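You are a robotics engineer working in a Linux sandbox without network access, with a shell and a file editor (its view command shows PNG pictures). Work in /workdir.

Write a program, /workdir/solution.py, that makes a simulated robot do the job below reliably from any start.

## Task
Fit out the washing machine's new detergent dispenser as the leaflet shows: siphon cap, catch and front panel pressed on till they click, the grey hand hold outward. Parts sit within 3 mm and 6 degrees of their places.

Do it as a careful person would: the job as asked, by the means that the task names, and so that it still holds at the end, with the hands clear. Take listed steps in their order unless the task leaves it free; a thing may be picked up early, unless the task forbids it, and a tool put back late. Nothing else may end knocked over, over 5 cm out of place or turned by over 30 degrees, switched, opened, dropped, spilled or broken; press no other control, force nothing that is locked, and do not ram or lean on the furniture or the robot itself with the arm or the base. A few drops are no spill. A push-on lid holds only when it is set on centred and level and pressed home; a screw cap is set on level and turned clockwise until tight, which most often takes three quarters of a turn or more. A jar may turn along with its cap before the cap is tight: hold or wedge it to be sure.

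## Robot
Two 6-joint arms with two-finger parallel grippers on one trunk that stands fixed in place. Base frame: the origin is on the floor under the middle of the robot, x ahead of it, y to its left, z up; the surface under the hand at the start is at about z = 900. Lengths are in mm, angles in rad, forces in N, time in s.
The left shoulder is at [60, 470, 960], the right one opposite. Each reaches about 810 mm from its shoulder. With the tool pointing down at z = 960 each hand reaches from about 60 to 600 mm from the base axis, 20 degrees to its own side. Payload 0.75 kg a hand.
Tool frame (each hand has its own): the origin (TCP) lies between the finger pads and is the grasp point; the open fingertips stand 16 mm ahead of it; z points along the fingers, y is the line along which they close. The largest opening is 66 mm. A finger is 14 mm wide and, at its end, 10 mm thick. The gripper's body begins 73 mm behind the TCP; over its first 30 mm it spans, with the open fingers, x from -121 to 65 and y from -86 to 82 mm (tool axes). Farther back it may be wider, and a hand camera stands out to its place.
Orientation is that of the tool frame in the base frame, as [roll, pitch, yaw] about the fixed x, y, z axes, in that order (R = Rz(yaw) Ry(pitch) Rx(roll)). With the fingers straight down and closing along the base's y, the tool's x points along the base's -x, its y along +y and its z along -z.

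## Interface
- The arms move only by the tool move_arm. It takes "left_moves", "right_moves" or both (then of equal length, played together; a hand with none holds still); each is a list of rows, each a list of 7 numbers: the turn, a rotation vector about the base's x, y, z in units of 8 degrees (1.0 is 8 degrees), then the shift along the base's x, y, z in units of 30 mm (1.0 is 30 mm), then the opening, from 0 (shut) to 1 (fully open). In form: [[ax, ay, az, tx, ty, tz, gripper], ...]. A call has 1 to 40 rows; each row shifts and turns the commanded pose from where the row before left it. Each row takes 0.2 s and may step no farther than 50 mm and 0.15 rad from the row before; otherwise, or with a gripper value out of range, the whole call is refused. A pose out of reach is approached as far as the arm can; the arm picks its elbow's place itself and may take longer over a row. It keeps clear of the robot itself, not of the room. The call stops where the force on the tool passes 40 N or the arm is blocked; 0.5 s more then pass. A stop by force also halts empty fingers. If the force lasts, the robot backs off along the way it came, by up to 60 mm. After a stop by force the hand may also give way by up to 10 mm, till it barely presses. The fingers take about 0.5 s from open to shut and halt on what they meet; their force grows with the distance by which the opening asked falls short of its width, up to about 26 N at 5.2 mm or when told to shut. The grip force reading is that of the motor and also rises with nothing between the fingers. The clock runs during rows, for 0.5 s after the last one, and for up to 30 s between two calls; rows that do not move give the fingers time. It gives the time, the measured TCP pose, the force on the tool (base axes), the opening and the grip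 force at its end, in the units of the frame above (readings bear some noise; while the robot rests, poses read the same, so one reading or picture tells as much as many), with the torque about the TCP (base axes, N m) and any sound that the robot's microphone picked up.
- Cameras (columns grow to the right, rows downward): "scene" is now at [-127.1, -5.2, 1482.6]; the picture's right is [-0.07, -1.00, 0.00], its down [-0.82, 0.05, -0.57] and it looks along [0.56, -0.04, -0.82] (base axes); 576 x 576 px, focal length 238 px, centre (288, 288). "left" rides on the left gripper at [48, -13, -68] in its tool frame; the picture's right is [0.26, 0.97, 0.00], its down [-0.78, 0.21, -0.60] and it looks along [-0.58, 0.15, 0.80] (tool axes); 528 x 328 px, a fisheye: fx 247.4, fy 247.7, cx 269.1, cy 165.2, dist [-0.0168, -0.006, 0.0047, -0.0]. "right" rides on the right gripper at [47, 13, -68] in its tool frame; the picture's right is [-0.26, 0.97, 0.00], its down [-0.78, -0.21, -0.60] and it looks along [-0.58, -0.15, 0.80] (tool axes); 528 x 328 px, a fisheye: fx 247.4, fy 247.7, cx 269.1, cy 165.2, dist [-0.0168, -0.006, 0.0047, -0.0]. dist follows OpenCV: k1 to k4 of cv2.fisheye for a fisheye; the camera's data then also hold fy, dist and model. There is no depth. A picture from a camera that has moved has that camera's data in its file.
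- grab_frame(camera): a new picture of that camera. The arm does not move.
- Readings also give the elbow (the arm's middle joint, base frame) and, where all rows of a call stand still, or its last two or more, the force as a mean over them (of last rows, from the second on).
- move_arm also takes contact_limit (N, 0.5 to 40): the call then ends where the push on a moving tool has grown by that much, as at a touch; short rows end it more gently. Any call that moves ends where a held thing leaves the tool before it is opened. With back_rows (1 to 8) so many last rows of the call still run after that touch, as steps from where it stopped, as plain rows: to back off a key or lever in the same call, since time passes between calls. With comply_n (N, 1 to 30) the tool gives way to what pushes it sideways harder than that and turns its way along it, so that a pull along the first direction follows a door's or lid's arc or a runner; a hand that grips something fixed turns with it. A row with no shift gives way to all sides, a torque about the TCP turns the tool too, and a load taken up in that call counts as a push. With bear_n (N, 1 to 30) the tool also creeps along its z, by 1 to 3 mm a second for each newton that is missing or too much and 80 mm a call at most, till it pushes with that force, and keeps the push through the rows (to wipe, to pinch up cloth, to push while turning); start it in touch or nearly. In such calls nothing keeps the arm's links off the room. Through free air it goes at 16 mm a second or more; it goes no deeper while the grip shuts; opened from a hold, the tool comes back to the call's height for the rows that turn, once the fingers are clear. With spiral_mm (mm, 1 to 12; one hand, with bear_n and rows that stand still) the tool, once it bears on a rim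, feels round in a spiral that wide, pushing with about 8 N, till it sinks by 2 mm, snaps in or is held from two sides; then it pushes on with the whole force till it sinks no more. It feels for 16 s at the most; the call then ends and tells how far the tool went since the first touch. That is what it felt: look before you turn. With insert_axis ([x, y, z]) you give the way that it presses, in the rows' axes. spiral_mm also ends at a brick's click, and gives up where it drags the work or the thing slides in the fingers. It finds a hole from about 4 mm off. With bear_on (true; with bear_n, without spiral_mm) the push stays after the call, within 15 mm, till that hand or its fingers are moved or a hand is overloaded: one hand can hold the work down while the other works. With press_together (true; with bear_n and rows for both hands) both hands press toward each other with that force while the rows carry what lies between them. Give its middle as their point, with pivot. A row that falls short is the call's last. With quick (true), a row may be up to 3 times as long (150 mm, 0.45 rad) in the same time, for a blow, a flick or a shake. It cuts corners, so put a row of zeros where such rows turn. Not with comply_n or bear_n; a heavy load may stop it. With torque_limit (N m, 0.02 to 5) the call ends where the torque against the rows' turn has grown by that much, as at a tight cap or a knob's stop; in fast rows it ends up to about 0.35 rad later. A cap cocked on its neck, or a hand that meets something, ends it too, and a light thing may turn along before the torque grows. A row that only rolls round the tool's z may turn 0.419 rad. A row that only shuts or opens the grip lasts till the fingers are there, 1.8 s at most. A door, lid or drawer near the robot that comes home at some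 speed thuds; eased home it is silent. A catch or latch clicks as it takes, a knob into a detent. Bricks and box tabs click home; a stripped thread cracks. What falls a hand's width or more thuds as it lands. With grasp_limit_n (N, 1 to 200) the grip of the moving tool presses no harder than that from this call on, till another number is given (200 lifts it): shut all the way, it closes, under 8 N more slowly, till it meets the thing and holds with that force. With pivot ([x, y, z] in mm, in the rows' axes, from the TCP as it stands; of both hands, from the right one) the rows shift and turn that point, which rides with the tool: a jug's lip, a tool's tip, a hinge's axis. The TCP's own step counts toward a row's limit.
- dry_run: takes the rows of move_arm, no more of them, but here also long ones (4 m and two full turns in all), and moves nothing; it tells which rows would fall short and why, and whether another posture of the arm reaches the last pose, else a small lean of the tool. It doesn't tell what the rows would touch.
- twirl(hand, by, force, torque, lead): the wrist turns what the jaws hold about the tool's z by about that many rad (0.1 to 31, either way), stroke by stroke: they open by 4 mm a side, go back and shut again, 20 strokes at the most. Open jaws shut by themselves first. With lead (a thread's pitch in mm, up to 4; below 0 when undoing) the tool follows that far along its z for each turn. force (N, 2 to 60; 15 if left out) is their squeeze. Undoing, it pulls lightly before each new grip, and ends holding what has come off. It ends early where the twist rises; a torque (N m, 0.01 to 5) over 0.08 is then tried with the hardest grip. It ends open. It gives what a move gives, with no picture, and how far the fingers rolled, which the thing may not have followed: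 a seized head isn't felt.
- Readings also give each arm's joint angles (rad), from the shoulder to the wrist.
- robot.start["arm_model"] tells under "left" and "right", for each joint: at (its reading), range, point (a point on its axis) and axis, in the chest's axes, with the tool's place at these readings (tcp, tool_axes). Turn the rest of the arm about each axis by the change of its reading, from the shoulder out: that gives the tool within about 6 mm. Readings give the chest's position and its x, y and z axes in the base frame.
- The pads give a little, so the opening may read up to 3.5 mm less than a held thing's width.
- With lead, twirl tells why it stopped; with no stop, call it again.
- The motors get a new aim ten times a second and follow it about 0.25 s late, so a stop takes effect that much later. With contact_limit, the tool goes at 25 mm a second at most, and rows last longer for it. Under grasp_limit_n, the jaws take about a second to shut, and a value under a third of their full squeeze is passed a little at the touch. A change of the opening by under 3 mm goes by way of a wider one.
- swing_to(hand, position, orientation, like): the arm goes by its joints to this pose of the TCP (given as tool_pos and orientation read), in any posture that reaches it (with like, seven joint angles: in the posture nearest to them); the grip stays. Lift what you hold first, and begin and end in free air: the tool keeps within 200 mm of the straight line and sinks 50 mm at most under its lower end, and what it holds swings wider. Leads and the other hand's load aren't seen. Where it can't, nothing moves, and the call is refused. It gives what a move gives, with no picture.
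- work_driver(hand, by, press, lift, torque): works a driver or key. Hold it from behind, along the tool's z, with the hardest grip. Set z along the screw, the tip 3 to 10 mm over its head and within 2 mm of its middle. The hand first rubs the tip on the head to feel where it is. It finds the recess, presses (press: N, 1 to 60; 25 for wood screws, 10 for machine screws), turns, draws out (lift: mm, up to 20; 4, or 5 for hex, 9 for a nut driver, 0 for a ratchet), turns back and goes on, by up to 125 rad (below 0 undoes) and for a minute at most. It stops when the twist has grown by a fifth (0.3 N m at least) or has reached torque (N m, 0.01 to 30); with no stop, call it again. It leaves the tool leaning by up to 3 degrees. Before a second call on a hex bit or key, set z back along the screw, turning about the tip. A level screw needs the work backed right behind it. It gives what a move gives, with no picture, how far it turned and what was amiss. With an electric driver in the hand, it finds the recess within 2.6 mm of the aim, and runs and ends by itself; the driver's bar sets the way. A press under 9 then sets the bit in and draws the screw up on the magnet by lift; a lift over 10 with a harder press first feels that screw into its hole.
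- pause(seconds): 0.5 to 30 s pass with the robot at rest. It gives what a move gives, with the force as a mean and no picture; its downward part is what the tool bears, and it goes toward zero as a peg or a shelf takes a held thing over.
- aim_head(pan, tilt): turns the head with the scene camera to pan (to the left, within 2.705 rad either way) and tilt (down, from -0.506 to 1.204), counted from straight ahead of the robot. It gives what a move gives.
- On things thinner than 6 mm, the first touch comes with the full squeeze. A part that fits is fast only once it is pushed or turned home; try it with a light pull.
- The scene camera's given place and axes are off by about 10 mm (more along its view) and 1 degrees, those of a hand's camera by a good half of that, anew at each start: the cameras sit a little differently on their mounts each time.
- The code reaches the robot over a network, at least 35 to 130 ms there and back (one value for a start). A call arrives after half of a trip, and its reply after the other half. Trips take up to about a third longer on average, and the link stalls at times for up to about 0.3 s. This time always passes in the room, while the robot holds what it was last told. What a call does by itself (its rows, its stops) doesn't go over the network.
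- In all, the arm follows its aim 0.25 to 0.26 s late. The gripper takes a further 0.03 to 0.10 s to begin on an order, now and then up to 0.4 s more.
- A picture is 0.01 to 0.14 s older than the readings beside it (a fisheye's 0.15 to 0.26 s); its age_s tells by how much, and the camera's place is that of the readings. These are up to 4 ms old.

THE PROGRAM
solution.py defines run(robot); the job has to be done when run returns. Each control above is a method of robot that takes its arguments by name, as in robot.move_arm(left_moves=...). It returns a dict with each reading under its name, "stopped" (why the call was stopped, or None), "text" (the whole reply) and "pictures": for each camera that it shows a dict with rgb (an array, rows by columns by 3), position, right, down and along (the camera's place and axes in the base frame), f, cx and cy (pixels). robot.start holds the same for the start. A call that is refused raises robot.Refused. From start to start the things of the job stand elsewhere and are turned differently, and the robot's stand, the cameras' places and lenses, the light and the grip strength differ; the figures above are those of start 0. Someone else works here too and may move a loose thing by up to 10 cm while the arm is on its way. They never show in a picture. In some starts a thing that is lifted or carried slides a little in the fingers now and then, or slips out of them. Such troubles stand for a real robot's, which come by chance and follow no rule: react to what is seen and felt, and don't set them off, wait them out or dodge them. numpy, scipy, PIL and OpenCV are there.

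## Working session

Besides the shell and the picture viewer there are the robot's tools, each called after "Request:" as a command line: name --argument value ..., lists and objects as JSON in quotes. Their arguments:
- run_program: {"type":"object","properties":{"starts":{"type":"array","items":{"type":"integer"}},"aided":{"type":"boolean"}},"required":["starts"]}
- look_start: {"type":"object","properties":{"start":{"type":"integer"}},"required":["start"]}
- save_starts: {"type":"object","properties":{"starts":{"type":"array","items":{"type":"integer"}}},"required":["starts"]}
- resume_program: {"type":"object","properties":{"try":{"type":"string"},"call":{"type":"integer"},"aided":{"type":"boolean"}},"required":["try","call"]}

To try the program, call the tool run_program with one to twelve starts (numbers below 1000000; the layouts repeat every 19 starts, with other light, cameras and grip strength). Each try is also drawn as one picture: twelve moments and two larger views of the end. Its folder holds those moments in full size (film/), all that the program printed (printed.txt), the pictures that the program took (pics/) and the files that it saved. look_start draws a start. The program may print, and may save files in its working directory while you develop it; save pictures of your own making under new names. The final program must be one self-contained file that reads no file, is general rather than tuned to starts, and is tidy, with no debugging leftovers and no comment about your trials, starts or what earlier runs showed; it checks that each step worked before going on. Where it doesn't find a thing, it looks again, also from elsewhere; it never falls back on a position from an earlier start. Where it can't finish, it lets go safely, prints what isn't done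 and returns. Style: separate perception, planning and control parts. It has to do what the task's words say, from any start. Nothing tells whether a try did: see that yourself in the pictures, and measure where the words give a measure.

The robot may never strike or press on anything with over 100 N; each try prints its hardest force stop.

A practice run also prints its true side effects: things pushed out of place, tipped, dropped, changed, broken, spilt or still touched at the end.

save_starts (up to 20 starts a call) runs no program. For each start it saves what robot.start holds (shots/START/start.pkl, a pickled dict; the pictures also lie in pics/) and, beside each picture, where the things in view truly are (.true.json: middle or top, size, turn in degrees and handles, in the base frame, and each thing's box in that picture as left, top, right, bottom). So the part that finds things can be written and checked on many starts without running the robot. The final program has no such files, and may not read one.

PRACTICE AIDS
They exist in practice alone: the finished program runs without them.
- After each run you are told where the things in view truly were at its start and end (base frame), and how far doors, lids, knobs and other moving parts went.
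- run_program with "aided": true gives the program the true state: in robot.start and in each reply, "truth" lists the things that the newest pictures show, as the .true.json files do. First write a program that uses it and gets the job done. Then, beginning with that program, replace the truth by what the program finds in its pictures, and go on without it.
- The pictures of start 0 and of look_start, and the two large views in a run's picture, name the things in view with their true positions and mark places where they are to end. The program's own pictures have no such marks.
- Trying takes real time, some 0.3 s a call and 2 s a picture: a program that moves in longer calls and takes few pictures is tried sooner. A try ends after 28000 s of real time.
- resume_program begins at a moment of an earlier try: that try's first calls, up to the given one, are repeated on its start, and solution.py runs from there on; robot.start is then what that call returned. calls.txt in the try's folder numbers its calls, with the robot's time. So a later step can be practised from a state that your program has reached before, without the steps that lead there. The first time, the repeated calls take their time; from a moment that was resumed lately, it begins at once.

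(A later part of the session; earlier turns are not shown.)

```bash
cd /workdir && cat src/e_world.py dev/core.py dev/tools.py dev/t1.py; cat solution.py
```

```text
# =============================================================================
# Perception: what is where
# =============================================================================
JOINT_ERROR = np.diag((np.array([1.2, 1.0, 1.0, 2.0, 1.5, 2.0]) * DEG) ** 2)
PLAY = spread(1.3, 0.45 * DEG)  # what the joints' errors leave unexplained, anew in each posture
VIEW_NOISE = spread(0.25, 0.15 * DEG)
WORK_AREA = ((230, 700), (-900, 420))
GOOD_FIT = 0.5


class Belief:
    """A joint Gaussian over small corrections, in named blocks of six numbers."""

    def __init__(self, names):
        self.block = {name: np.arange(6 * i, 6 * i + 6) for i, name in enumerate(names)}
        self.mean = np.zeros(6 * len(names))
        self.covariance = np.zeros((len(self.mean), len(self.mean)))

    def __getitem__(self, name):
        return self.mean[self.block[name]]

    def fade(self, name, covariance, keep=0.0):
        """Keep only a share of what is known of a block and add new doubt."""
        block = self.block[name]
        self.mean[block] *= keep
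        self.covariance[block] *= keep
        self.covariance[:, block] *= keep
        self.covariance[np.ix_(block, block)] += covariance

    def predict(self, function, names):
        """The pose that a function of these blocks gives, its covariance and its slopes."""
        value, slopes = function(), np.zeros((6, len(self.mean)))
        for index in np.concatenate([self.block[name] for name in names]):
            self.mean[index] += 1e-5
            slopes[:, index] = step_between(value, function()) / 1e-5
            self.mean[index] -= 1e-5
        return value, slopes @ self.covariance @ slopes.T + VIEW_NOISE, slopes

    def learn(self, guess, prior, slopes, match):
        gain = self.covariance @ slopes.T @ np.linalg.inv(prior)
        self.mean += gain @ step_between(guess, match.place)
        self.covariance -= gain @ (prior - match.covariance) @ gain.T


@dataclass
class Thing:
    parent: object  # None for the counter, a hand's name, or the dispenser
    anchor: np.ndarray  # its pose in the parent's frame, before the belief's correction
    seen: int = 0  # close looks that agreed since it was last moved
    missed: int = 0  # clear looks in a row that did not show it


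class World:
    """The true poses of hands, cameras and things, learnt from readings and pictures."""

    def __init__(self, start):
        self.belief = Belief([(what, hand) for what in ("joints", "play", "mount") for hand in HANDS]
                             + ["scene", *KINDS])
        self.things, self.reading, self.opening, self.mount = {}, {}, {}, {}
        self.wood = {camera: [] for camera in (*HANDS, "scene")}
        self.finger_looks = dict.fromkeys(HANDS, 0)
        self.scene = None
        self.feel(start)
        for hand in HANDS:
            camera = Picture(hand, start["pictures"][hand]).read_pose
            self.mount[hand] = inverse(self.reading[hand]) @ camera
            self.belief.fade(("joints", hand), JOINT_ERROR)
            self.belief.fade(("play", hand), PLAY)
            self.belief.fade(("mount", hand),
                             turned_spread(spread((5, 5, 10), 0.5 * DEG), self.mount[hand]))

    # ---- Poses
    def true_tool(self, hand, reading):
        joints = joints_for(hand, reading)
        return nudged(tool_at(hand, joints + self.belief["joints", hand]), self.belief["play", hand])

    def reading_for(self, hand, tool):
        """What the arm reads when its tool truly has this pose."""
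        joints = joints_for(hand, nudged(tool, -self.belief["play", hand]))
        return tool_at(hand, joints - self.belief["joints", hand])

    def tool(self, hand):
        return self.true_tool(hand, self.reading[hand])

    def camera(self, name):
        if name == "scene":
            return nudged(self.scene, self.belief["scene"])
        return self.tool(name) @ nudged(self.mount[name], self.belief["mount", name])

    def local(self, kind):
        """A thing's pose in its parent's frame."""
        return nudged(self.things[kind].anchor, self.belief[kind])

    def place(self, kind):
        parent = self.things[kind].parent
        if parent is None:
            return self.local(kind)
        return (self.tool(parent) if parent in HANDS else self.place(parent)) @ self.local(kind)

    def _blocks(self, item):
        """The blocks of the belief that the pose of a camera or a thing depends on."""
        if item in HANDS:
            return [("joints", item), ("play", item), ("mount", item)]
        if item in self.things:
            return [item] + self._blocks(self.things[item].parent)
        return [] if item is None else [item]

    # ---- Events
    def feel(self, reply):
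        """Take in the readings of a reply."""
        for hand in HANDS:
            rotation = Rotation.from_euler("xyz", reply[f"{hand}_orientation"]).as_matrix()
            self._read(hand, pose(reply[f"{hand}_tool_pos"], rotation))
            self.opening[hand] = reply[f"{hand}_opening"]

    def _read(self, hand, reading):
        if hand in self.reading:
            step = step_between(self.reading[hand], reading)
            keep = np.exp(-(length(step[:3]) + 200 * length(step[3:])) / 120)
            self.belief.fade(("play", hand), (1 - keep ** 2) * PLAY, keep)
        self.reading[hand] = reading

    def put(self, kind, parent, anchor, doubt):
        """Start afresh with a thing; the doubt is given in the parent's axes."""
        self.things[kind] = Thing(parent, anchor)
        self.belief.fade(kind, doubt)

    def loosen(self, kind, doubt):
        self.belief.fade(kind, doubt, keep=1.0)

    # ---- Looking
    def develop(self, camera, data):
        """Make a picture ready for use."""
        picture = Picture(camera, data)
        if camera != "scene":
            self._read(camera, picture.read_pose @ inverse(self.mount[camera]))
        elif self.scene is None or length(step_between(self.scene, picture.read_pose)[3:]) > 0.01:
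            self.scene = picture.read_pose
            self.belief.fade("scene", turned_spread(spread((8, 8, 15), DEG), self.scene))
        picture.balance(self._wood_tint(picture))
        if camera != "scene" and self.finger_looks[camera] < 3 and self.opening[camera] > 60:
            self._see_fingers(picture)
        return picture

    def _wood_tint(self, picture):
        """The wood is the warmest common tint among all that this camera saw of the counter."""
        spots = on_counter(*np.meshgrid(np.arange(380, 700, 12), np.arange(-800, 400, 12)), 0)
        spots = apply(inverse(self.camera(picture.name)), spots[..., :3, 3].reshape(-1, 3))
        pixels = picture.project(spots)
        pixels = pixels[picture.shows(pixels) & (picture.read(picture.shade, pixels) > 0.5)]
        self.wood[picture.name].append(picture.read(picture.tint, pixels))
        tints = np.concatenate(self.wood[picture.name])
        tints = tints[np.abs(tints[:, 1]) < 0.2]
        if len(tints) < 50:
            return -WHITE_TINT
        return np.median(tints[tints[:, 0] < np.percentile(tints[:, 0], 15) + 0.08], axis=0)

    def _see_fingers(self, picture):
        """Learn how the camera sits on its hand from the outline of the fingers."""
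        hand = picture.name
        guess, prior, slopes = self.belief.predict(
            lambda: inverse(nudged(self.mount[hand], self.belief["mount", hand])), [("mount", hand)])
        edges = finger_edges(self.opening[hand])
        match = match_shape(picture, lambda _: edges, "dark", guess, prior)
        if match.quality > 0.65:
            self.belief.learn(guess, prior, slopes, match)
            self.finger_looks[hand] += 1

    def hidden(self, camera, eye, points, but):
        """Which points the hands and all things but one hide from a camera at eye."""
        hidden = np.zeros(len(points), bool)
        for hand in HANDS:
            own = hand == camera
            to_tool = inverse(self.tool(hand))
            holds = but in self.things and self.things[but].parent == hand
            hidden |= hand_hides(apply(to_tool, points), apply(to_tool, eye), self.opening[hand],
                                 0.6 if own else 1.0 if holds else 4.0, body=not own)
        for kind in self.things.keys() - {but}:
            ends = apply(inverse(self.place(kind)), np.vstack([eye, points]))
            hidden |= kind.shape.crosses(ends[1:], ends[0] + 0 * points, 0.5)
        return hidden

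    def _match(self, picture, kind):
        """Fit a thing near where it is believed to be; also gives what learn needs."""
        camera = self.camera(picture.name)
        blocks = dict.fromkeys(self._blocks(picture.name) + self._blocks(kind))
        guess, prior, slopes = self.belief.predict(
            lambda: inverse(self.camera(picture.name)) @ self.place(kind), blocks)

        def edges_at(place):
            edges = kind.shape.edges_from(inverse(place)[:3, 3])
            points = apply(place, edges.point)
            apart = kind.shape.spacing * picture.focal[0] / length(points)
            stations = np.floor(np.cumsum(np.minimum(apart / 2.5, 1)))
            keep = (np.diff(stations, prepend=-1) > 0) & picture.shows(picture.project(points), -20)
            edges, points = edges[keep], apply(camera, points[keep])
            return edges[~self.hidden(picture.name, camera[:3, 3], points, kind)]

        return guess, prior, slopes, match_shape(picture, edges_at, kind.colour, guess, prior)

    def in_sight(self, picture, kind):
        """The share of a thing that a picture should show from close by."""
        camera = self.camera(picture.name)
        points = apply(self.place(kind), kind.shape.point[::len(kind.shape.point) // 40])
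        seen = apply(inverse(camera), points)
        shown = picture.shows(picture.project(seen)) & (length(seen) < 250 + 2 * kind.shape.radius)
        return (shown & ~self.hidden(picture.name, camera[:3, 3], points, kind)).mean()

    def track(self, picture, kind):
        """Correct the belief by a thing, if it is about where it is believed to be."""
        *prediction, match = self._match(picture, kind)
        thing = self.things[kind]
        found = match.merit > GOOD_FIT and match.count >= 15
        if found:
            self.belief.learn(*prediction, match)
            thing.seen += picture.name != "scene"
        thing.missed = 0 if found else thing.missed + 1
        return found

    def find(self, picture, kind, area=WORK_AREA):
        """Search an area of the counter for a thing, wherever it was believed to be."""
        from_base = inverse(self.camera(picture.name))
        ignored = picture.share["dark"] > 0.5
        for other in self.things.keys() - {kind}:
            if other.colour == kind.colour:
                ignored |= picture.cover(apply(from_base @ self.place(other), other.shape.corners), 2)
        before = self.things.get(kind), self.belief.mean.copy(), self.belief.covariance.copy()
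        doubt, trials = spread((6, 6, 0.4), np.array([0.4, 0.4, 8]) * DEG), []
        for score, place in likely_places(picture, from_base, kind, pose(kind.rest * Z), area, ignored):
            for flip in (0,) if 180 in kind.turns else (0, np.pi):
                anchor = place @ pose(rotation=about(Z, flip))
                self.put(kind, None, anchor, doubt)
                match = self._match(picture, kind)[-1]
                if match.merit > (0.2 if picture.name == "scene" else GOOD_FIT):
                    trials.append((match.merit + score, anchor))
        if not trials:
            self.things[kind], self.belief.mean, self.belief.covariance = before
            self.things = {key: thing for key, thing in self.things.items() if thing}
            return False
        self.put(kind, None, max(trials, key=lambda trial: trial[0])[1], doubt)
        self.track(picture, kind)
        return True


import glob,pickle,json,time,sys,os
exec(compile(''.join(open(f).read() for f in sorted(glob.glob('/workdir/src/*.py'))),'/workdir/dev/_all.py','exec'))
open('/workdir/dev/_all.py','w').write(''.join(open(f).read() for f in sorted(glob.glob('/workdir/src/*.py'))))
exec(open('/workdir/dev/tools.py').read())
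np.set_printoptions(suppress=True,precision=2,linewidth=190)
K6=np.array([1,1,1,57.3,57.3,57.3])
TN={DISPENSER:'white detergent',PANEL:'front panel',COVER:'softener cover',CATCH:'release catch',FLAP:'liquid flap',CAP:'siphon cap',STAND:'flap stand'}
def tr_of(T,kind):
    for t in T:
        if TN[kind] in t['name']: return t
def tr_pose(t,kind):
    if 'yaw' not in t: return None
    return pose([*t['centre'][:2],t['foot_top_z'][0]],about(Z,t['yaw']*DEG))@pose((4,0,0) if kind is PANEL else (0,0,0))
def tr_err(W,T,kind):
    t=tr_of(T,kind)
    if t is None or kind not in W.things: return None
    a,b=tr_pose(t,kind),W.place(kind); per=360/len(kind.turns); dy=((yaw_of(b)-yaw_of(a))/DEG+per/2)%per-per/2
    return np.r_[b[:3,3]-a[:3,3],0 if kind is CAP else dy]
def shot_things(n):
    T={}
    for f in glob.glob(f'/workdir/shots/{n}/pics/*.true.json'):
        for t in json.load(open(f))['things']: T[t['name']]=t
    return list(T.values())
COLS={DISPENSER:(0,0,255),PANEL:(0,140,255),STAND:(0,255,255)}
def overlay(W,pic,sc=2,flip=None,raw=None,text=''):
    rgb=pic.rgb if raw is None else raw
    im=cv2.resize(np.ascontiguousarray(rgb[:,:,::-1]).clip(0,255).astype(np.uint8),None,fx=sc,fy=sc,interpolation=cv2.INTER_CUBIC); cam=W.camera(pic.name)
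    def dots(uv,col):
        for u in uv[pic.shows(uv,0)]: cv2.circle(im,(int(round((u[0]+.5)*sc-.5)),int(round((u[1]+.5)*sc-.5))),0 if sc<2.5 else 1,col,-1)
    for k in W.things:
        T=inverse(cam)@W.place(k); e=k.shape.edges_from(inverse(T)[:3,3]); P=apply(T,e.point); P=P[~W.hidden(pic.name,cam[:3,3],apply(cam,P),k)]
        dots(pic.project(P),COLS.get(k,(0,255,255) if k is COVER else (0,0,255)))
    for h in HANDS: dots(pic.project(apply(inverse(cam)@W.tool(h),finger_edges(W.opening[h]).point[::2])),(0,255,0))
    if flip if flip is not None else (pic.name!='scene' and cam[2,1]>0): im=np.ascontiguousarray(im[::-1,::-1])
    cv2.putText(im,text,(4,16),0,.55,(0,0,0),3); cv2.putText(im,text,(4,16),0,.55,(0,255,255),1); return im
def grid(t,out,cols=2):
    H=max(a.shape[0] for a in t);Wd=max(a.shape[1] for a in t)
    t=[np.pad(a,((0,H-a.shape[0]),(0,Wd-a.shape[1]),(0,0))) for a in t]
    while len(t)%cols: t.append(np.zeros_like(t[0]))
    cv2.imwrite(out,np.vstack([np.hstack(t[i:i+cols]) for i in range(0,len(t),cols)]))
exec(open('/workdir/dev/core.py').read())
ims=[]
for s in map(int,sys.argv[1:]):
    d=pickle.load(open(f'shots/{s}/start.pkl','rb')); T=shot_things(s); W=World(d); t=time.time()
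    for h in HANDS: W.develop(h,d['pictures'][h])
    print(s,'mounts',[(W.finger_looks[h],(W.belief['mount',h]*K6).round(1)) for h in HANDS],round(time.time()-t,1))
    pic=W.develop('scene',d['pictures']['scene'])
    for k in KINDS:
        t=time.time(); f=W.find(pic,k); print('   ',k,f,tr_err(W,T,k),round(time.time()-t,1))
    ims.append(overlay(W,pic,2)[200:800,100:1050])
grid(ims,'view/a.png',2)
import numpy as np, cv2, pickle, json, time, os, sys
from scipy.spatial.transform import Rotation as Rot
DOWN=np.diag([-1.,1.,-1.])
def rv(v): return Rot.from_rotvec(v).as_matrix()
def pose(r,h): return np.array(r[h+'_tool_pos'],float), Rot.from_euler('xyz',r[h+'_orientation']).as_matrix()
def ori(yaw=0,pitch=0,roll=0):
    return rv([0,0,np.radians(yaw)])@rv([0,-np.radians(pitch),0])@rv([np.radians(roll),0,0])@DOWN
class X:
    def __init__(s,robot):
        s.robot=robot; s.r=robot.start; s.cmd={h:pose(s.r,h) for h in('left','right')}; s.g={'left':1.,'right':1.}; s.log=[]
    def go(s,h,p,R=None,g=None,step=30,**k):
        p0,R0=s.cmd[h]; p=np.array(p,float); R=R0 if R is None else R
        if g is not None: s.g[h]=g
        w=Rot.from_matrix(R@R0.T).as_rotvec(); d=p-p0
        n=int(max(1,np.ceil(np.linalg.norm(d)/step),np.ceil(np.linalg.norm(w)/0.13)))
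        row=[*(w/n/np.radians(8)),*(d/n/30),s.g[h]]
        s.r=s.robot.move_arm(**{h+'_moves':[[float(a) for a in row]]*n},**k); s.cmd[h]=(p,R)
        pm,Rm=pose(s.r,h)
        print(h,'cmd',p.round(1),'err',(pm-p).round(1),np.degrees(Rot.from_matrix(Rm@R.T).as_rotvec()).round(1),'F',s.r[h+'_contact_force'],'stop',s.r['stopped'],'t',s.r['time_s'],list(s.r.get('pictures',{})))
        return s.r
    def snap(s,cam,tag=''):
        r=s.robot.grab_frame(camera=cam); r['tag']=tag; r['last']={k:v for k,v in s.r.items() if k!='pictures'}; s.log.append(r); return r
    def save(s): pickle.dump(s.log,open('log.pkl','wb'))
SIDE={'left':-1.,'right':1.}
LIM=np.array([[-3.054,3.054],[-1.815,1.2217],[0.035,3.106],[-3.054,3.054],[-1.832,2.199],[-3.054,3.054]])
def Rz(a): return rv([0,0,a])
def Ry(a): return rv([0,a,0])
def fk(h,q):
    s=SIDE[h]; S=np.array([60,-470*s,960.])
    R0=Rz(s*q[0]); E=S+R0@Ry(q[1])@[60,0,300]; R3=R0@Ry(q[1]+q[2]); W=E+R3@[0,0,300]
    R=R3@Rz(s*q[3])@Ry(q[4])@Rz(s*q[5]); return W+R@[0,0,200],R,E,W
def ik(h,p,R):
    s=SIDE[h]; S=np.array([60,-470*s,960.]); w=np.array(p)-R[:,2]*200-S
    az=np.arctan2(w[1],w[0]); r=np.hypot(w[0],w[1]); d=np.linalg.norm(w); a=np.hypot(60,300); b=300
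    c=(d*d-a*a-b*b)/(2*a*b)
    if abs(c)>1: return None
    e=np.arccos(c); up=np.arctan2(r,w[2])-np.arctan2(b*np.sin(e),a+b*np.cos(e))
    q1=up-np.arctan2(60,300); q2=up+e-q1
    M=(Rz(az)@Ry(q1+q2)).T@R
    q4=np.arccos(np.clip(M[2,2],-1,1)); q3=np.arctan2(M[1,2],M[0,2]); q5=np.arctan2(M[2,1],-M[2,0])
    return np.array([s*az,q1,q2,s*q3,q4,s*q5])
def ok(h,p,R,m=0.05):
    q=ik(h,p,R)
    return q is not None and (q>LIM[:,0]+m).all() and (q<LIM[:,1]-m).all() and q[2]>0.35
def truth(r,name):
    for t in r['truth']:
        if name in t['name'] : return t
CAMP={'left':np.array([47.5,-12.5,-68.2]),'right':np.array([47.5,12.5,-68.2])}
def hand_pts():
    P=[[x,y,16] for x in(-7,7) for y in(-43,43,0)]
    P+=[[x,y,z] for x in(-121,-60,0,65) for y in(-86,0,86) for z in(-73,-110)]
    P+=[[x,y,-55] for x in(30,70) for y in(-30,30)]+[[x,y,-30] for x in(-20,20) for y in(-70,70)]
    return np.array(P,float)
HP=hand_pts()
def boxes_from(T,skip=()):
    B=[]
    for t in T:
        if 'size' in t and not any(k in t['name'] for k in skip):
            B.append((np.array(t['centre']),Rz(np.radians(t['yaw'])),np.array(t['size'])/2))
    return B
def clear(p,R,B,m=20):
    P=p+HP@R.T
    if P[:,2].min()<900+m: return False
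    for c,Rb,hs in B:
        d=np.maximum(np.abs((P-c)@Rb)-hs,0)
        if np.linalg.norm(d,axis=1).min()<m: return False
    return True
def view_pose(h,target,az,el,dist,B,m=18,angs=(22,30,12,40)):
    a,e=np.radians([az,el]); d=np.array([np.cos(a)*np.cos(e),np.sin(a)*np.cos(e),-np.sin(e)])
    c=np.array(target)-d*dist
    best=None
    for ang in angs:
      t=np.array([-np.sin(np.radians(ang)),-CAMP[h][1]/100*np.sin(np.radians(ang))*2,np.cos(np.radians(ang))]); t/=np.linalg.norm(t)
      for roll in np.radians([0,20,-20,45,-45,70,-70,90,-90,135,-135,180]):
        R0=Rz(a)@Rot.align_vectors([Rz(-a)@d,[0,1,0]],[t,[0,1,0]],weights=[100,1])[0].as_matrix()
        R=rv(d*roll)@R0; p=c-R@CAMP[h]
        if ok(h,p,R,0.12) and abs(ik(h,p,R)[3])<1.6 and ik(h,p,R)[4]>0.25 and clear(p,R,B,m): return p,R
def path_ok(h,a,b,B,m=12):
    w=Rot.from_matrix(b[1]@a[1].T).as_rotvec(); q0=ik(h,*a)
    for t in np.linspace(0,1,25):
        p=a[0]+(b[0]-a[0])*t; R=rv(w*t)@a[1]
        if not ok(h,p,R,0.04) or not clear(p,R,B,m): return False
        q=ik(h,p,R)
        if np.abs(q-q0).max()>0.6: return False
        q0=q
    return True
def goto(x,h,b,B,home):
    a=x.cmd[h]
    if path_ok(h,a,b,B): x.go(h,*b); return True
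    up=lambda z,k:(z[0]+(home[0]-z[0])*k+[0,0,10],z[1])
    for k in(0.3,0.6,1):
        W=[a,up(a,k),up(b,k),b]
        if all(path_ok(h,W[i],W[i+1],B) for i in range(3)):
            for w in W[1:]: x.go(h,*w)
            return True
    W=[a,up(a,.6),home,up(b,.6),b]
    if all(path_ok(h,W[i],W[i+1],B) for i in range(4)):
        for w in W[1:]: x.go(h,*w)
        return True
    print('no path'); return False
def local(t,p): return np.array([t['centre'][0],t['centre'][1],900.])+Rz(np.radians(t['yaw']))@np.array(p,float)
def run(robot):
    x=X(robot); T={t['name']:t for t in robot.start['truth']}
    t0=time.time()
    x.go('left',[330,200,1090],ori(-30,0)); x.go('right',[330,-260,1090],ori(30,0))
    for g in (1,.7,.45,.25,0):
        for h in ('left','right'):
            x.go(h,x.cmd[h][0],g=g); x.r=robot.pause(seconds=0.5); x.snap(h,f'finger {g}')
    x.go('left',[330,200,1090],ori(-30,0),g=1); x.go('right',[330,-260,1090],ori(30,0),g=1)
    print('real',time.time()-t0)
    x.go('right',[290,-210,1110],ori(90,45))
    for yaw in (-130,-90,-45,0,45,90):
        x.go('left',[290,40,1090],ori(yaw,0)); x.snap('right',f'outside {yaw}')
    x.go('right',[300,-260,1110],ori(40,0))
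    h='left'
    x.go(h,[330,200,1090],ori(-30,0))
    x.go(h,[440,215,1030],ori(-30,0))
    print('real',time.time()-t0)
    q0=ik(h,*x.cmd[h]); F=[]
    for j in range(6):
        amp=[0.03,0.04,0.05,0.06,0.06,0.08][j]
        seq=list(np.linspace(0,1,5)[1:])+list(np.linspace(1,-1,13)[1:])+list(np.linspace(-1,1,13)[1:])+[0]
        for k,a in enumerate(seq):
            q=q0.copy(); q[j]+=a*amp; p,R,_,_=fk(h,q)
            r=x.go(h,p,R); F.append((j,q,{k:v for k,v in r.items() if k!='truth'}))
            if k in(3,7,9,11,15,19,21,23,27): x.snap(h,f'fric {j} {k}')
        r=robot.pause(seconds=3); F.append((j,q,{k:v for k,v in r.items() if k!='truth'}))
    pickle.dump(F,open('fric.pkl','wb'))
    print('real',time.time()-t0)
    x.save()
```

View /workdir/view/a.png

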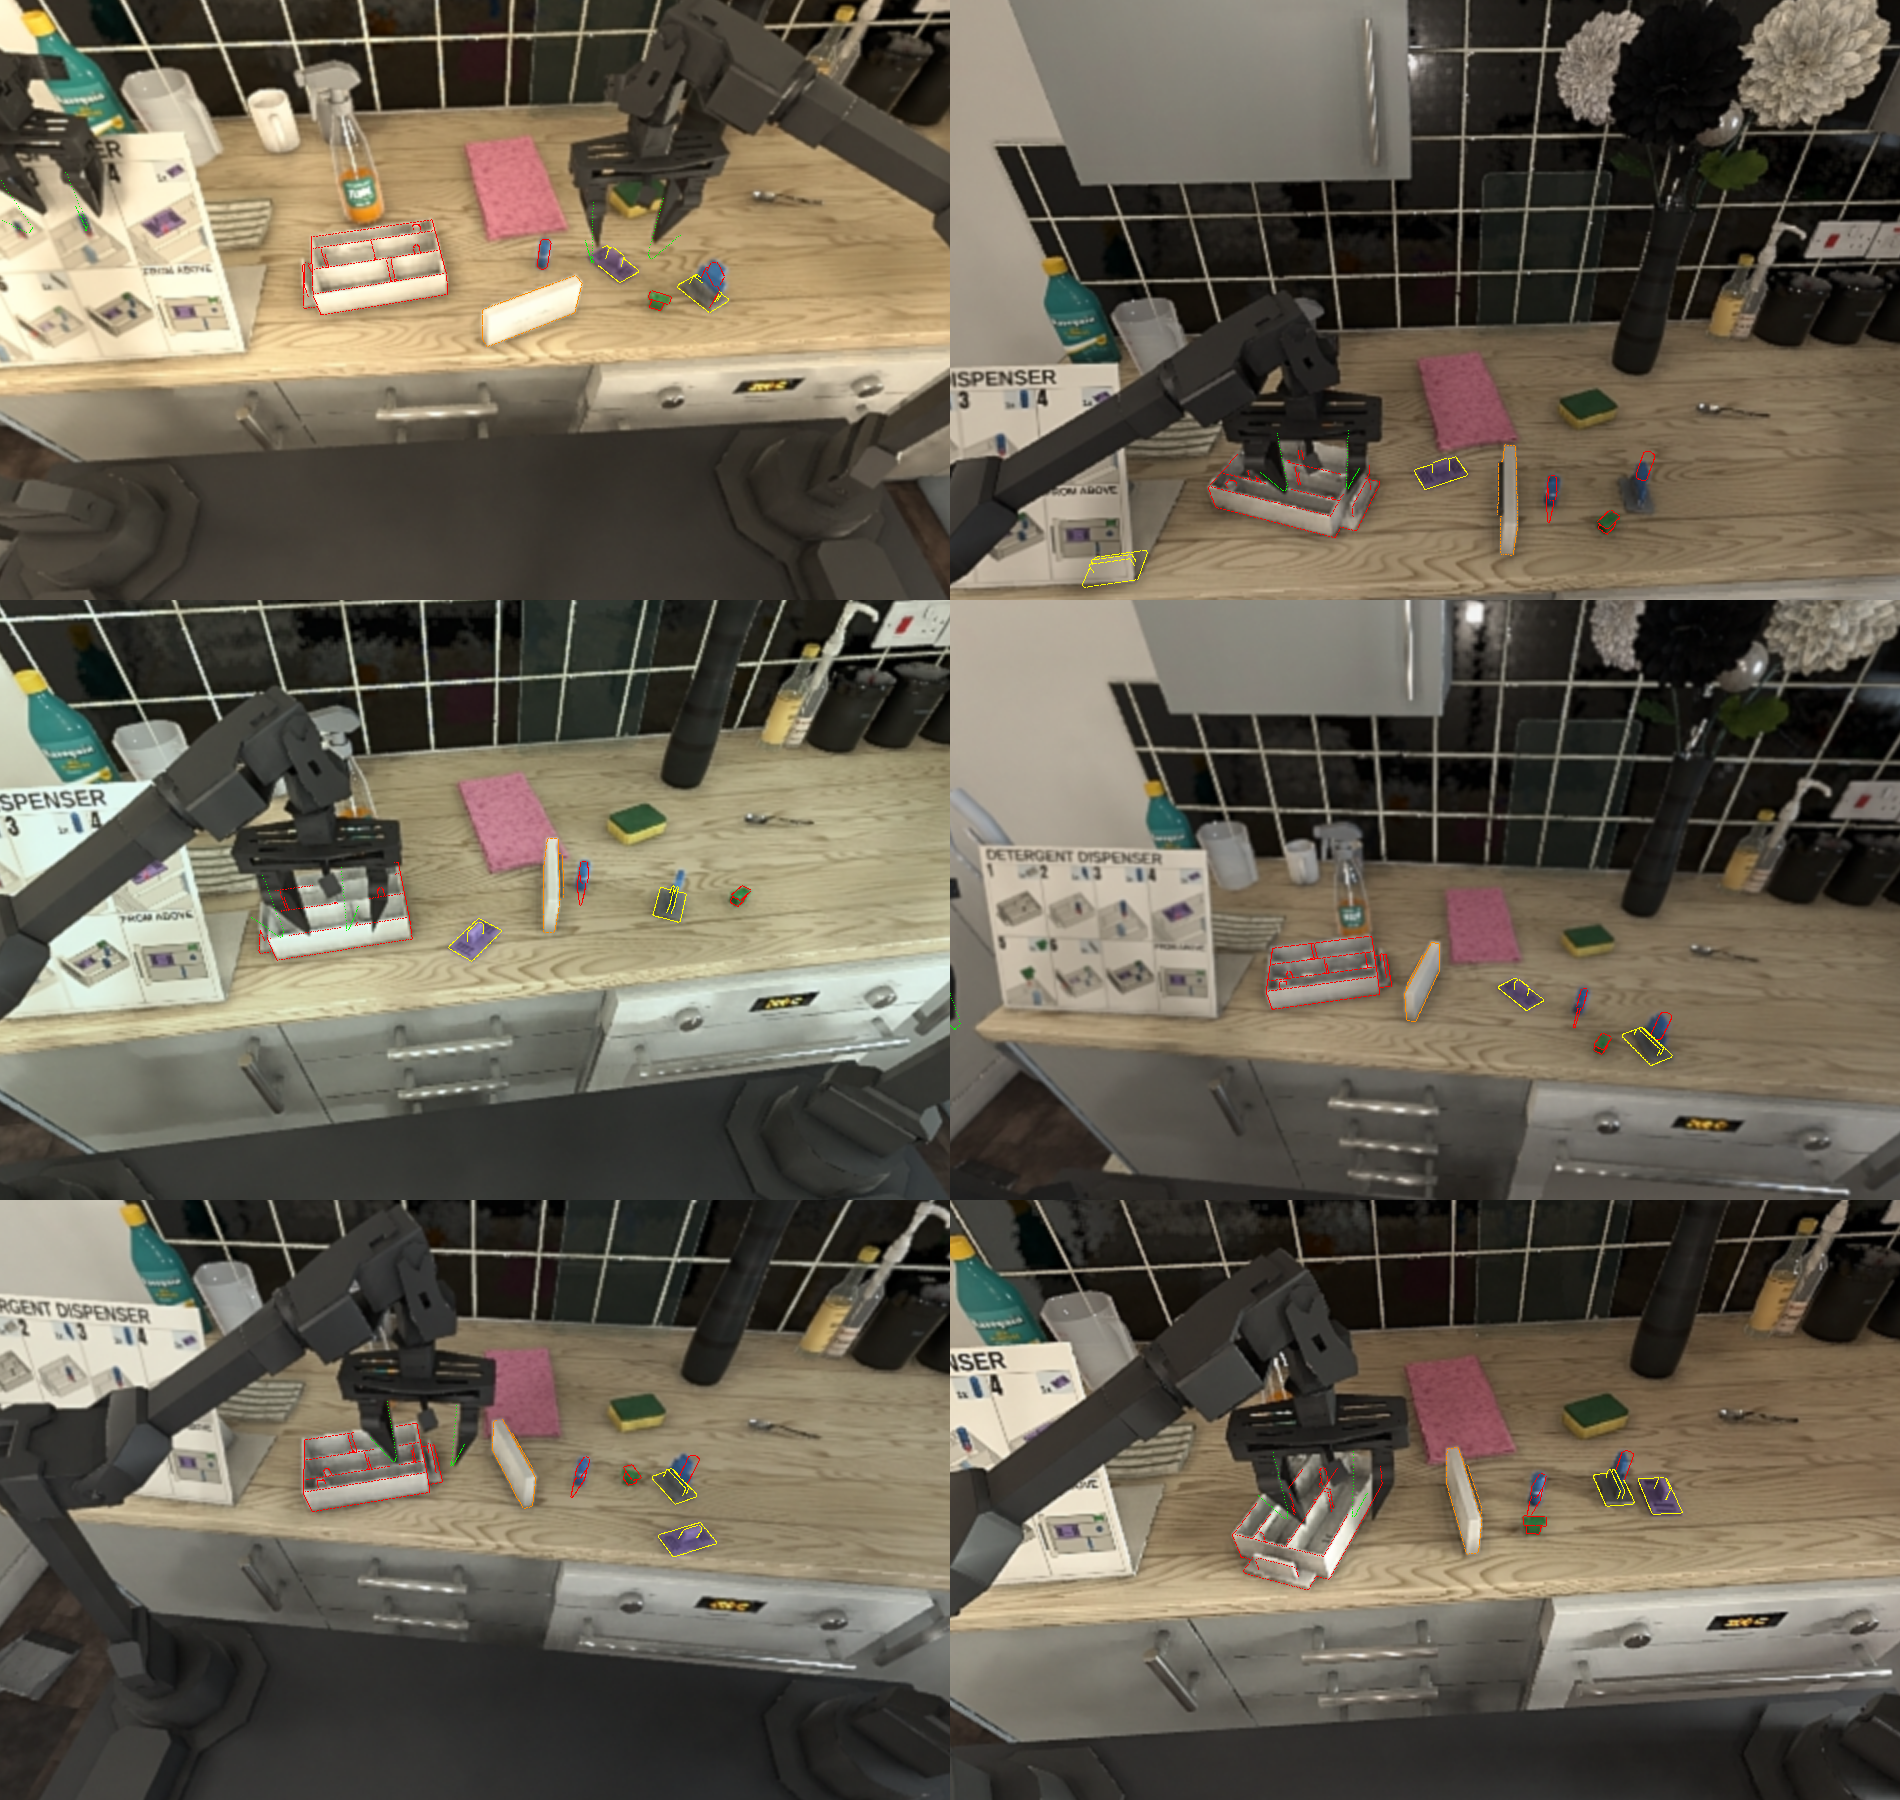

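```bash
cd /workdir && ls start0/pics runs/004_start6 runs/004_start6/pics | head -40; cat shots/0/pics/000_scene.true.json | head -150; cat dev/maps.py; ls view
```

```text
runs/004_start6:
calls.txt
film
film.png
log.pkl
pics
printed.txt
solution.py

runs/004_start6/pics:
000_left.json
000_left.png
000_right.json
000_right.png
000_scene.json
000_scene.png
002_left.json
002_left.png
004_left.json
004_left.png
007_left.json
007_left.png
009_left.json
009_left.png
014_left.json
014_left.png
016_left.json
016_left.png
019_left.json
019_left.png
024_left.json
024_left.png
026_left.json
026_left.png
031_left.json
031_left.png
036_left.json
036_left.png
043_left.json
043_left.png
{"time_s": 0.0, "things": [{"name": "white detergent dispenser", "centre": [466.0, 134.0, 925.0], "size": [236.0, 140.0, 51.0], "yaw": -81.0, "tilt": 0, "foot_top_z": [900.0, 951.0], "box": [201, 209, 274, 257]}, {"name": "blue liquid flap", "centre": [387.0, -419.0, 936.0], "size": [10.0, 52.0, 60.0], "yaw": -62.0, "tilt": 1, "foot_top_z": [906.0, 966.0], "box": [398, 230, 414, 248]}, {"name": "purple softener cover", "centre": [465.0, -284.0, 914.0], "size": [80.0, 46.0, 28.0], "yaw": -147.0, "tilt": 0, "foot_top_z": [900.0, 928.0], "box": [344, 223, 369, 242]}, {"name": "blue siphon cap", "centre": [472.0, -160.0, 926.0], "size": [19.0, 19.0, 52.0], "yaw": -77.0, "tilt": 0, "foot_top_z": [900.0, 952.0], "box": [318, 219, 325, 235]}, {"name": "green release catch", "centre": [366.0, -334.0, 911.0], "size": [34.0, 17.0, 22.0], "yaw": -116.0, "tilt": 0, "foot_top_z": [900.0, 922.0], "box": [374, 246, 386, 256]}, {"name": "dispenser front panel", "centre": [343.0, -120.0, 934.0], "size": [26.0, 160.0, 68.0], "yaw": -158.0, "tilt": 0, "foot_top_z": [900.0, 968.0], "box": [291, 238, 341, 273]}, {"name":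 "leaflet", "centre": [405.0, 531.0, 1033.0], "size": [420.0, 193.0, 265.0], "yaw": -89.0, "tilt": 0, "foot_top_z": [900.0, 1165.0], "box": [0, 166, 184, 285]}, {"name": "spare mop pad", "centre": [615.0, 547.0, 905.0], "corners": [[683.0, 344.0, 905.0], [666.0, 751.0, 906.0], [538.0, 752.0, 905.0], [556.0, 345.0, 905.0]], "top_z": 906.0, "box": [152, 199, 186, 226]}, {"name": "flap stand", "centre": [387.0, -420.0, 911.0], "size": [44.0, 70.0, 22.0], "yaw": -62.0, "tilt": 0, "foot_top_z": [900.0, 922.0], "box": [390, 238, 414, 256]}, {"name": "oven mode dial", "centre": [249.0, -360.0, 798.0], "handles": [[246.0, -360.0, 798.0]], "moves": "turns", "axis": [1.0, 0.0, 0.0], "pivot": [260.0, -360.0, 798.0], "now": 0.0, "shut_open": [0.0, 270.0], "box": [378, 293, 392, 304]}, {"name": "floor spray bottle trigger", "centre": [632.0, 197.0, 1114.0], "handles": [[631.0, 203.0, 1105.0]], "moves": "turns", "axis": [-0.98, -0.21, 0.0], "pivot": [633.0, 191.0, 1135.0], "now": -0.0, "shut_open": [0.0, 20.0], "box": [204, 144, 209, 161]}, {"name": "floor spray bottle head", "centre": [639.0, 167.0, 1036.0], "size": [92.0, 33.0, 248.0], "yaw": -78.0, "tilt": 0, "foot_top_z": [912.0, 1160.0], "box": [197, 130, 230, 190]}, {"name": "floor spray bottle", "centre": [640.0, 160.0, 1003.0], "size": [75.0, 75.0, 207.0], "yaw": -78.0, "tilt": 0, "foot_top_z": [900.0, 1107.0], "box": [215, 158, 242, 212]}, {"name": "sponge", "centre": [630.0, -370.0, 916.0], "corners": [[673.0, -402.0, 903.0], [643.0, -318.0, 903.0], [586.0, -338.0, 917.0], [617.0, -422.0, 929.0]], "top_z": 932.0, "box": [355, 190, 382, 209]}]}import json,glob,numpy as np,cv2,pickle
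def things(n):
    T={}
    for f in glob.glob(f'/workdir/shots/{n}/pics/*.true.json'):
        d=json.load(open(f)); d=d if isinstance(d,list) else d.get('things',d)
        for t in d: T[t['name']]=t
    return T
if __name__=='__main__':
  ims=[]
  for n in range(19):
    T=things(n); sc=0.45; im=np.full((int(520*sc),int(1400*sc),3),255,np.uint8)
    px=lambda p:(int((700-p[1])*sc),int((760-p[0])*sc))
    for s in(1,-1):
        for r in(560,650): cv2.circle(im,px((60,470*s)),int(r*sc),(200,200,200),1)
    e=[t for k,t in T.items() if 'oven mode' in k]
    if e and 'pivot' in e[0]: cv2.line(im,px((e[0]['pivot'][0],700)),px((e[0]['pivot'][0],-700)),(0,0,0))
    for k,t in T.items():
        if 'size' in t and t['centre'][2]>890:
            a=np.radians(t['yaw']); R=np.array([[np.cos(a),-np.sin(a)],[np.sin(a),np.cos(a)]]); h=np.array(t['size'][:2])/2
            P=[R@(h*c)+t['centre'][:2] for c in((1,1),(1,-1),(-1,-1),(-1,1))]
            col=(255,0,0) if 'blue' in k else (200,0,200) if 'purple' in k else (0,160,0) if 'green' in k else (0,0,255) if 'panel' in k else (0,0,0)
            cv2.polylines(im,[np.array([px(p) for p in P])],True,col,1,cv2.LINE_AA)
            if 'deterg' in k: cv2.circle(im,px(R@[-108,0]+t['centre'][:2]),3,(0,0,255),-1); cv2.circle(im,px(R@[33,-40]+t['centre'][:2]),3,(255,0,0),-1)
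        elif 'corners' in t and t['centre'][2]>890:
            cv2.polylines(im,[np.array([px(p) for p in t['corners']])],True,(0,180,255),1,cv2.LINE_AA)
    cv2.putText(im,str(n),(5,20),0,0.6,(0,0,255),2); cv2.rectangle(im,(0,0),(im.shape[1]-1,im.shape[0]-1),(0,0,0)); ims.append(im)
  while len(ims)%3: ims.append(ims[0]*0)
  cv2.imwrite('/workdir/view/a.png',np.vstack([np.hstack(ims[i:i+3]) for i in range(0,len(ims),3)]))
a.png
b.png
c.png
scenes0.png
scenes1.png
scenes2.png
scenes3.png
```

View /workdir/start0/pics/000_scene.png

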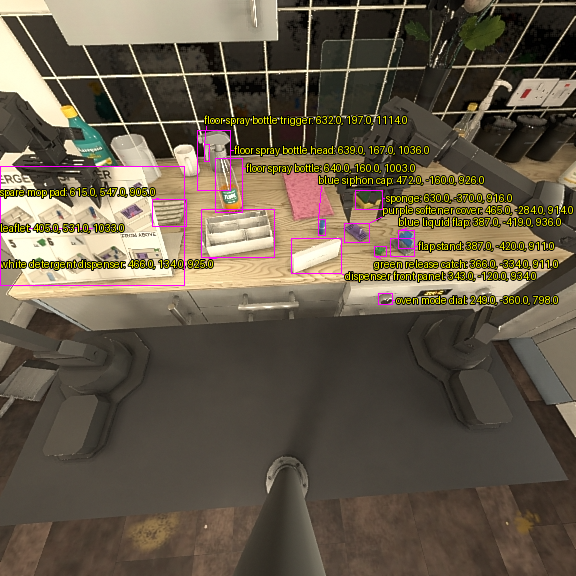

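```bash
cd /workdir && python3 dev/maps.py && cat runs/004_start6/printed.txt | tail -30; cat runs/005_start3/calls.txt | head
```

```text
right cmd [ 334.3 -251.6  958.2] err [ 0.  -2.   1.1] [-0.3  1.4  0.6] F [6.9, 11.4, 0.4] stop None t 148.6 []
right cmd [ 359.  -275.2  962. ] err [-3.3 -1.4  4.5] [-0.   1.4  0.7] F [-12.3, -0.9, -1.7] stop None t 151.0 []
none purple softener cover 30 85
none purple softener cover 30 55
none purple softener cover -20 50
none purple softener cover 80 50
none purple softener cover 130 60
none purple softener cover -70 60
none purple softener cover 30 30
none purple softener cover 90 30
none blue siphon cap 30 85
none blue siphon cap 30 55
none blue siphon cap -20 50
none blue siphon cap 80 50
none blue siphon cap 130 60
none blue siphon cap -70 60
none blue siphon cap 30 30
none blue siphon cap 90 30
right cmd [ 353.3 -270.6 1013.4] err [ 0.1 -4.  -6.6] [-0.2  2.8  0.7] F [0.4, -0.3, -8.7] stop None t 153.0 []
right cmd [ 370.7  -54.2 1050.4] err [ 2.  -4.9  0.3] [-0.9 -0.9 -0.4] F [-13.7, -13.9, -7.5] stop None t 158.2 []
right cmd [ 383.9   34.  1014.9] err [ 1.4 -5.3 -0.2] [-0.9 -0.5 -0.5] F [-17.8, -22.9, -9.2] stop None t 159.5 []
right cmd [ 360.5   36.1 1011.7] err [  2.7  -1.2 -19.9] [-1.4  1.7 -0.3] F [19.2, 31.4, 8.4] stop None t 162.8 []
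no path
right cmd [ 383.3   18.  1008.7] err [-0.1 -2.7 -1.2] [-0.4  1.6  0.1] F [-18.5, -22.0, -8.4] stop None t 165.1 []
right cmd [ 392.8   22.3 1010.4] err [  1.8   0.1 -19.9] [-3.7  2.  -0. ] F [18.3, 25.2, 6.4] stop None t 169.0 []
none dispenser front panel -70 60
right cmd [ 377.   -62.4 1047.2] err [  3.    0.5 -11.8] [-3.1  1.8  0.1] F [13.8, 15.9, 5.7] stop None t 170.5 []
right cmd [ 336.   -66.2 1046.2] err [-0.2 -4.6 -2.3] [-0.5  0.7  1. ] F [-3.1, -9.9, -4.9] stop None t 175.5 []
right cmd [ 334.3   16.9 1008.9] err [-0.6 -6.7  1.3] [-0.1  0.7  0.8] F [-4.1, -16.0, -3.2] stop None t 176.9 []
right cmd [390.  -10.2 994.6] err [-2.3 -4.7  1.2] [-0.5  1.3  0.4] F [-14.9, -13.5, -3.8] stop None t 179.3 []
1 1.6 s move_arm
2 3.6 s move_arm
3 4.4 s move_arm
4 5.5 s pause
5 5.5 s grab_frame
6 6.3 s move_arm
7 7.4 s pause
8 7.5 s grab_frame
9 8.4 s move_arm
10 9.5 s pause
```

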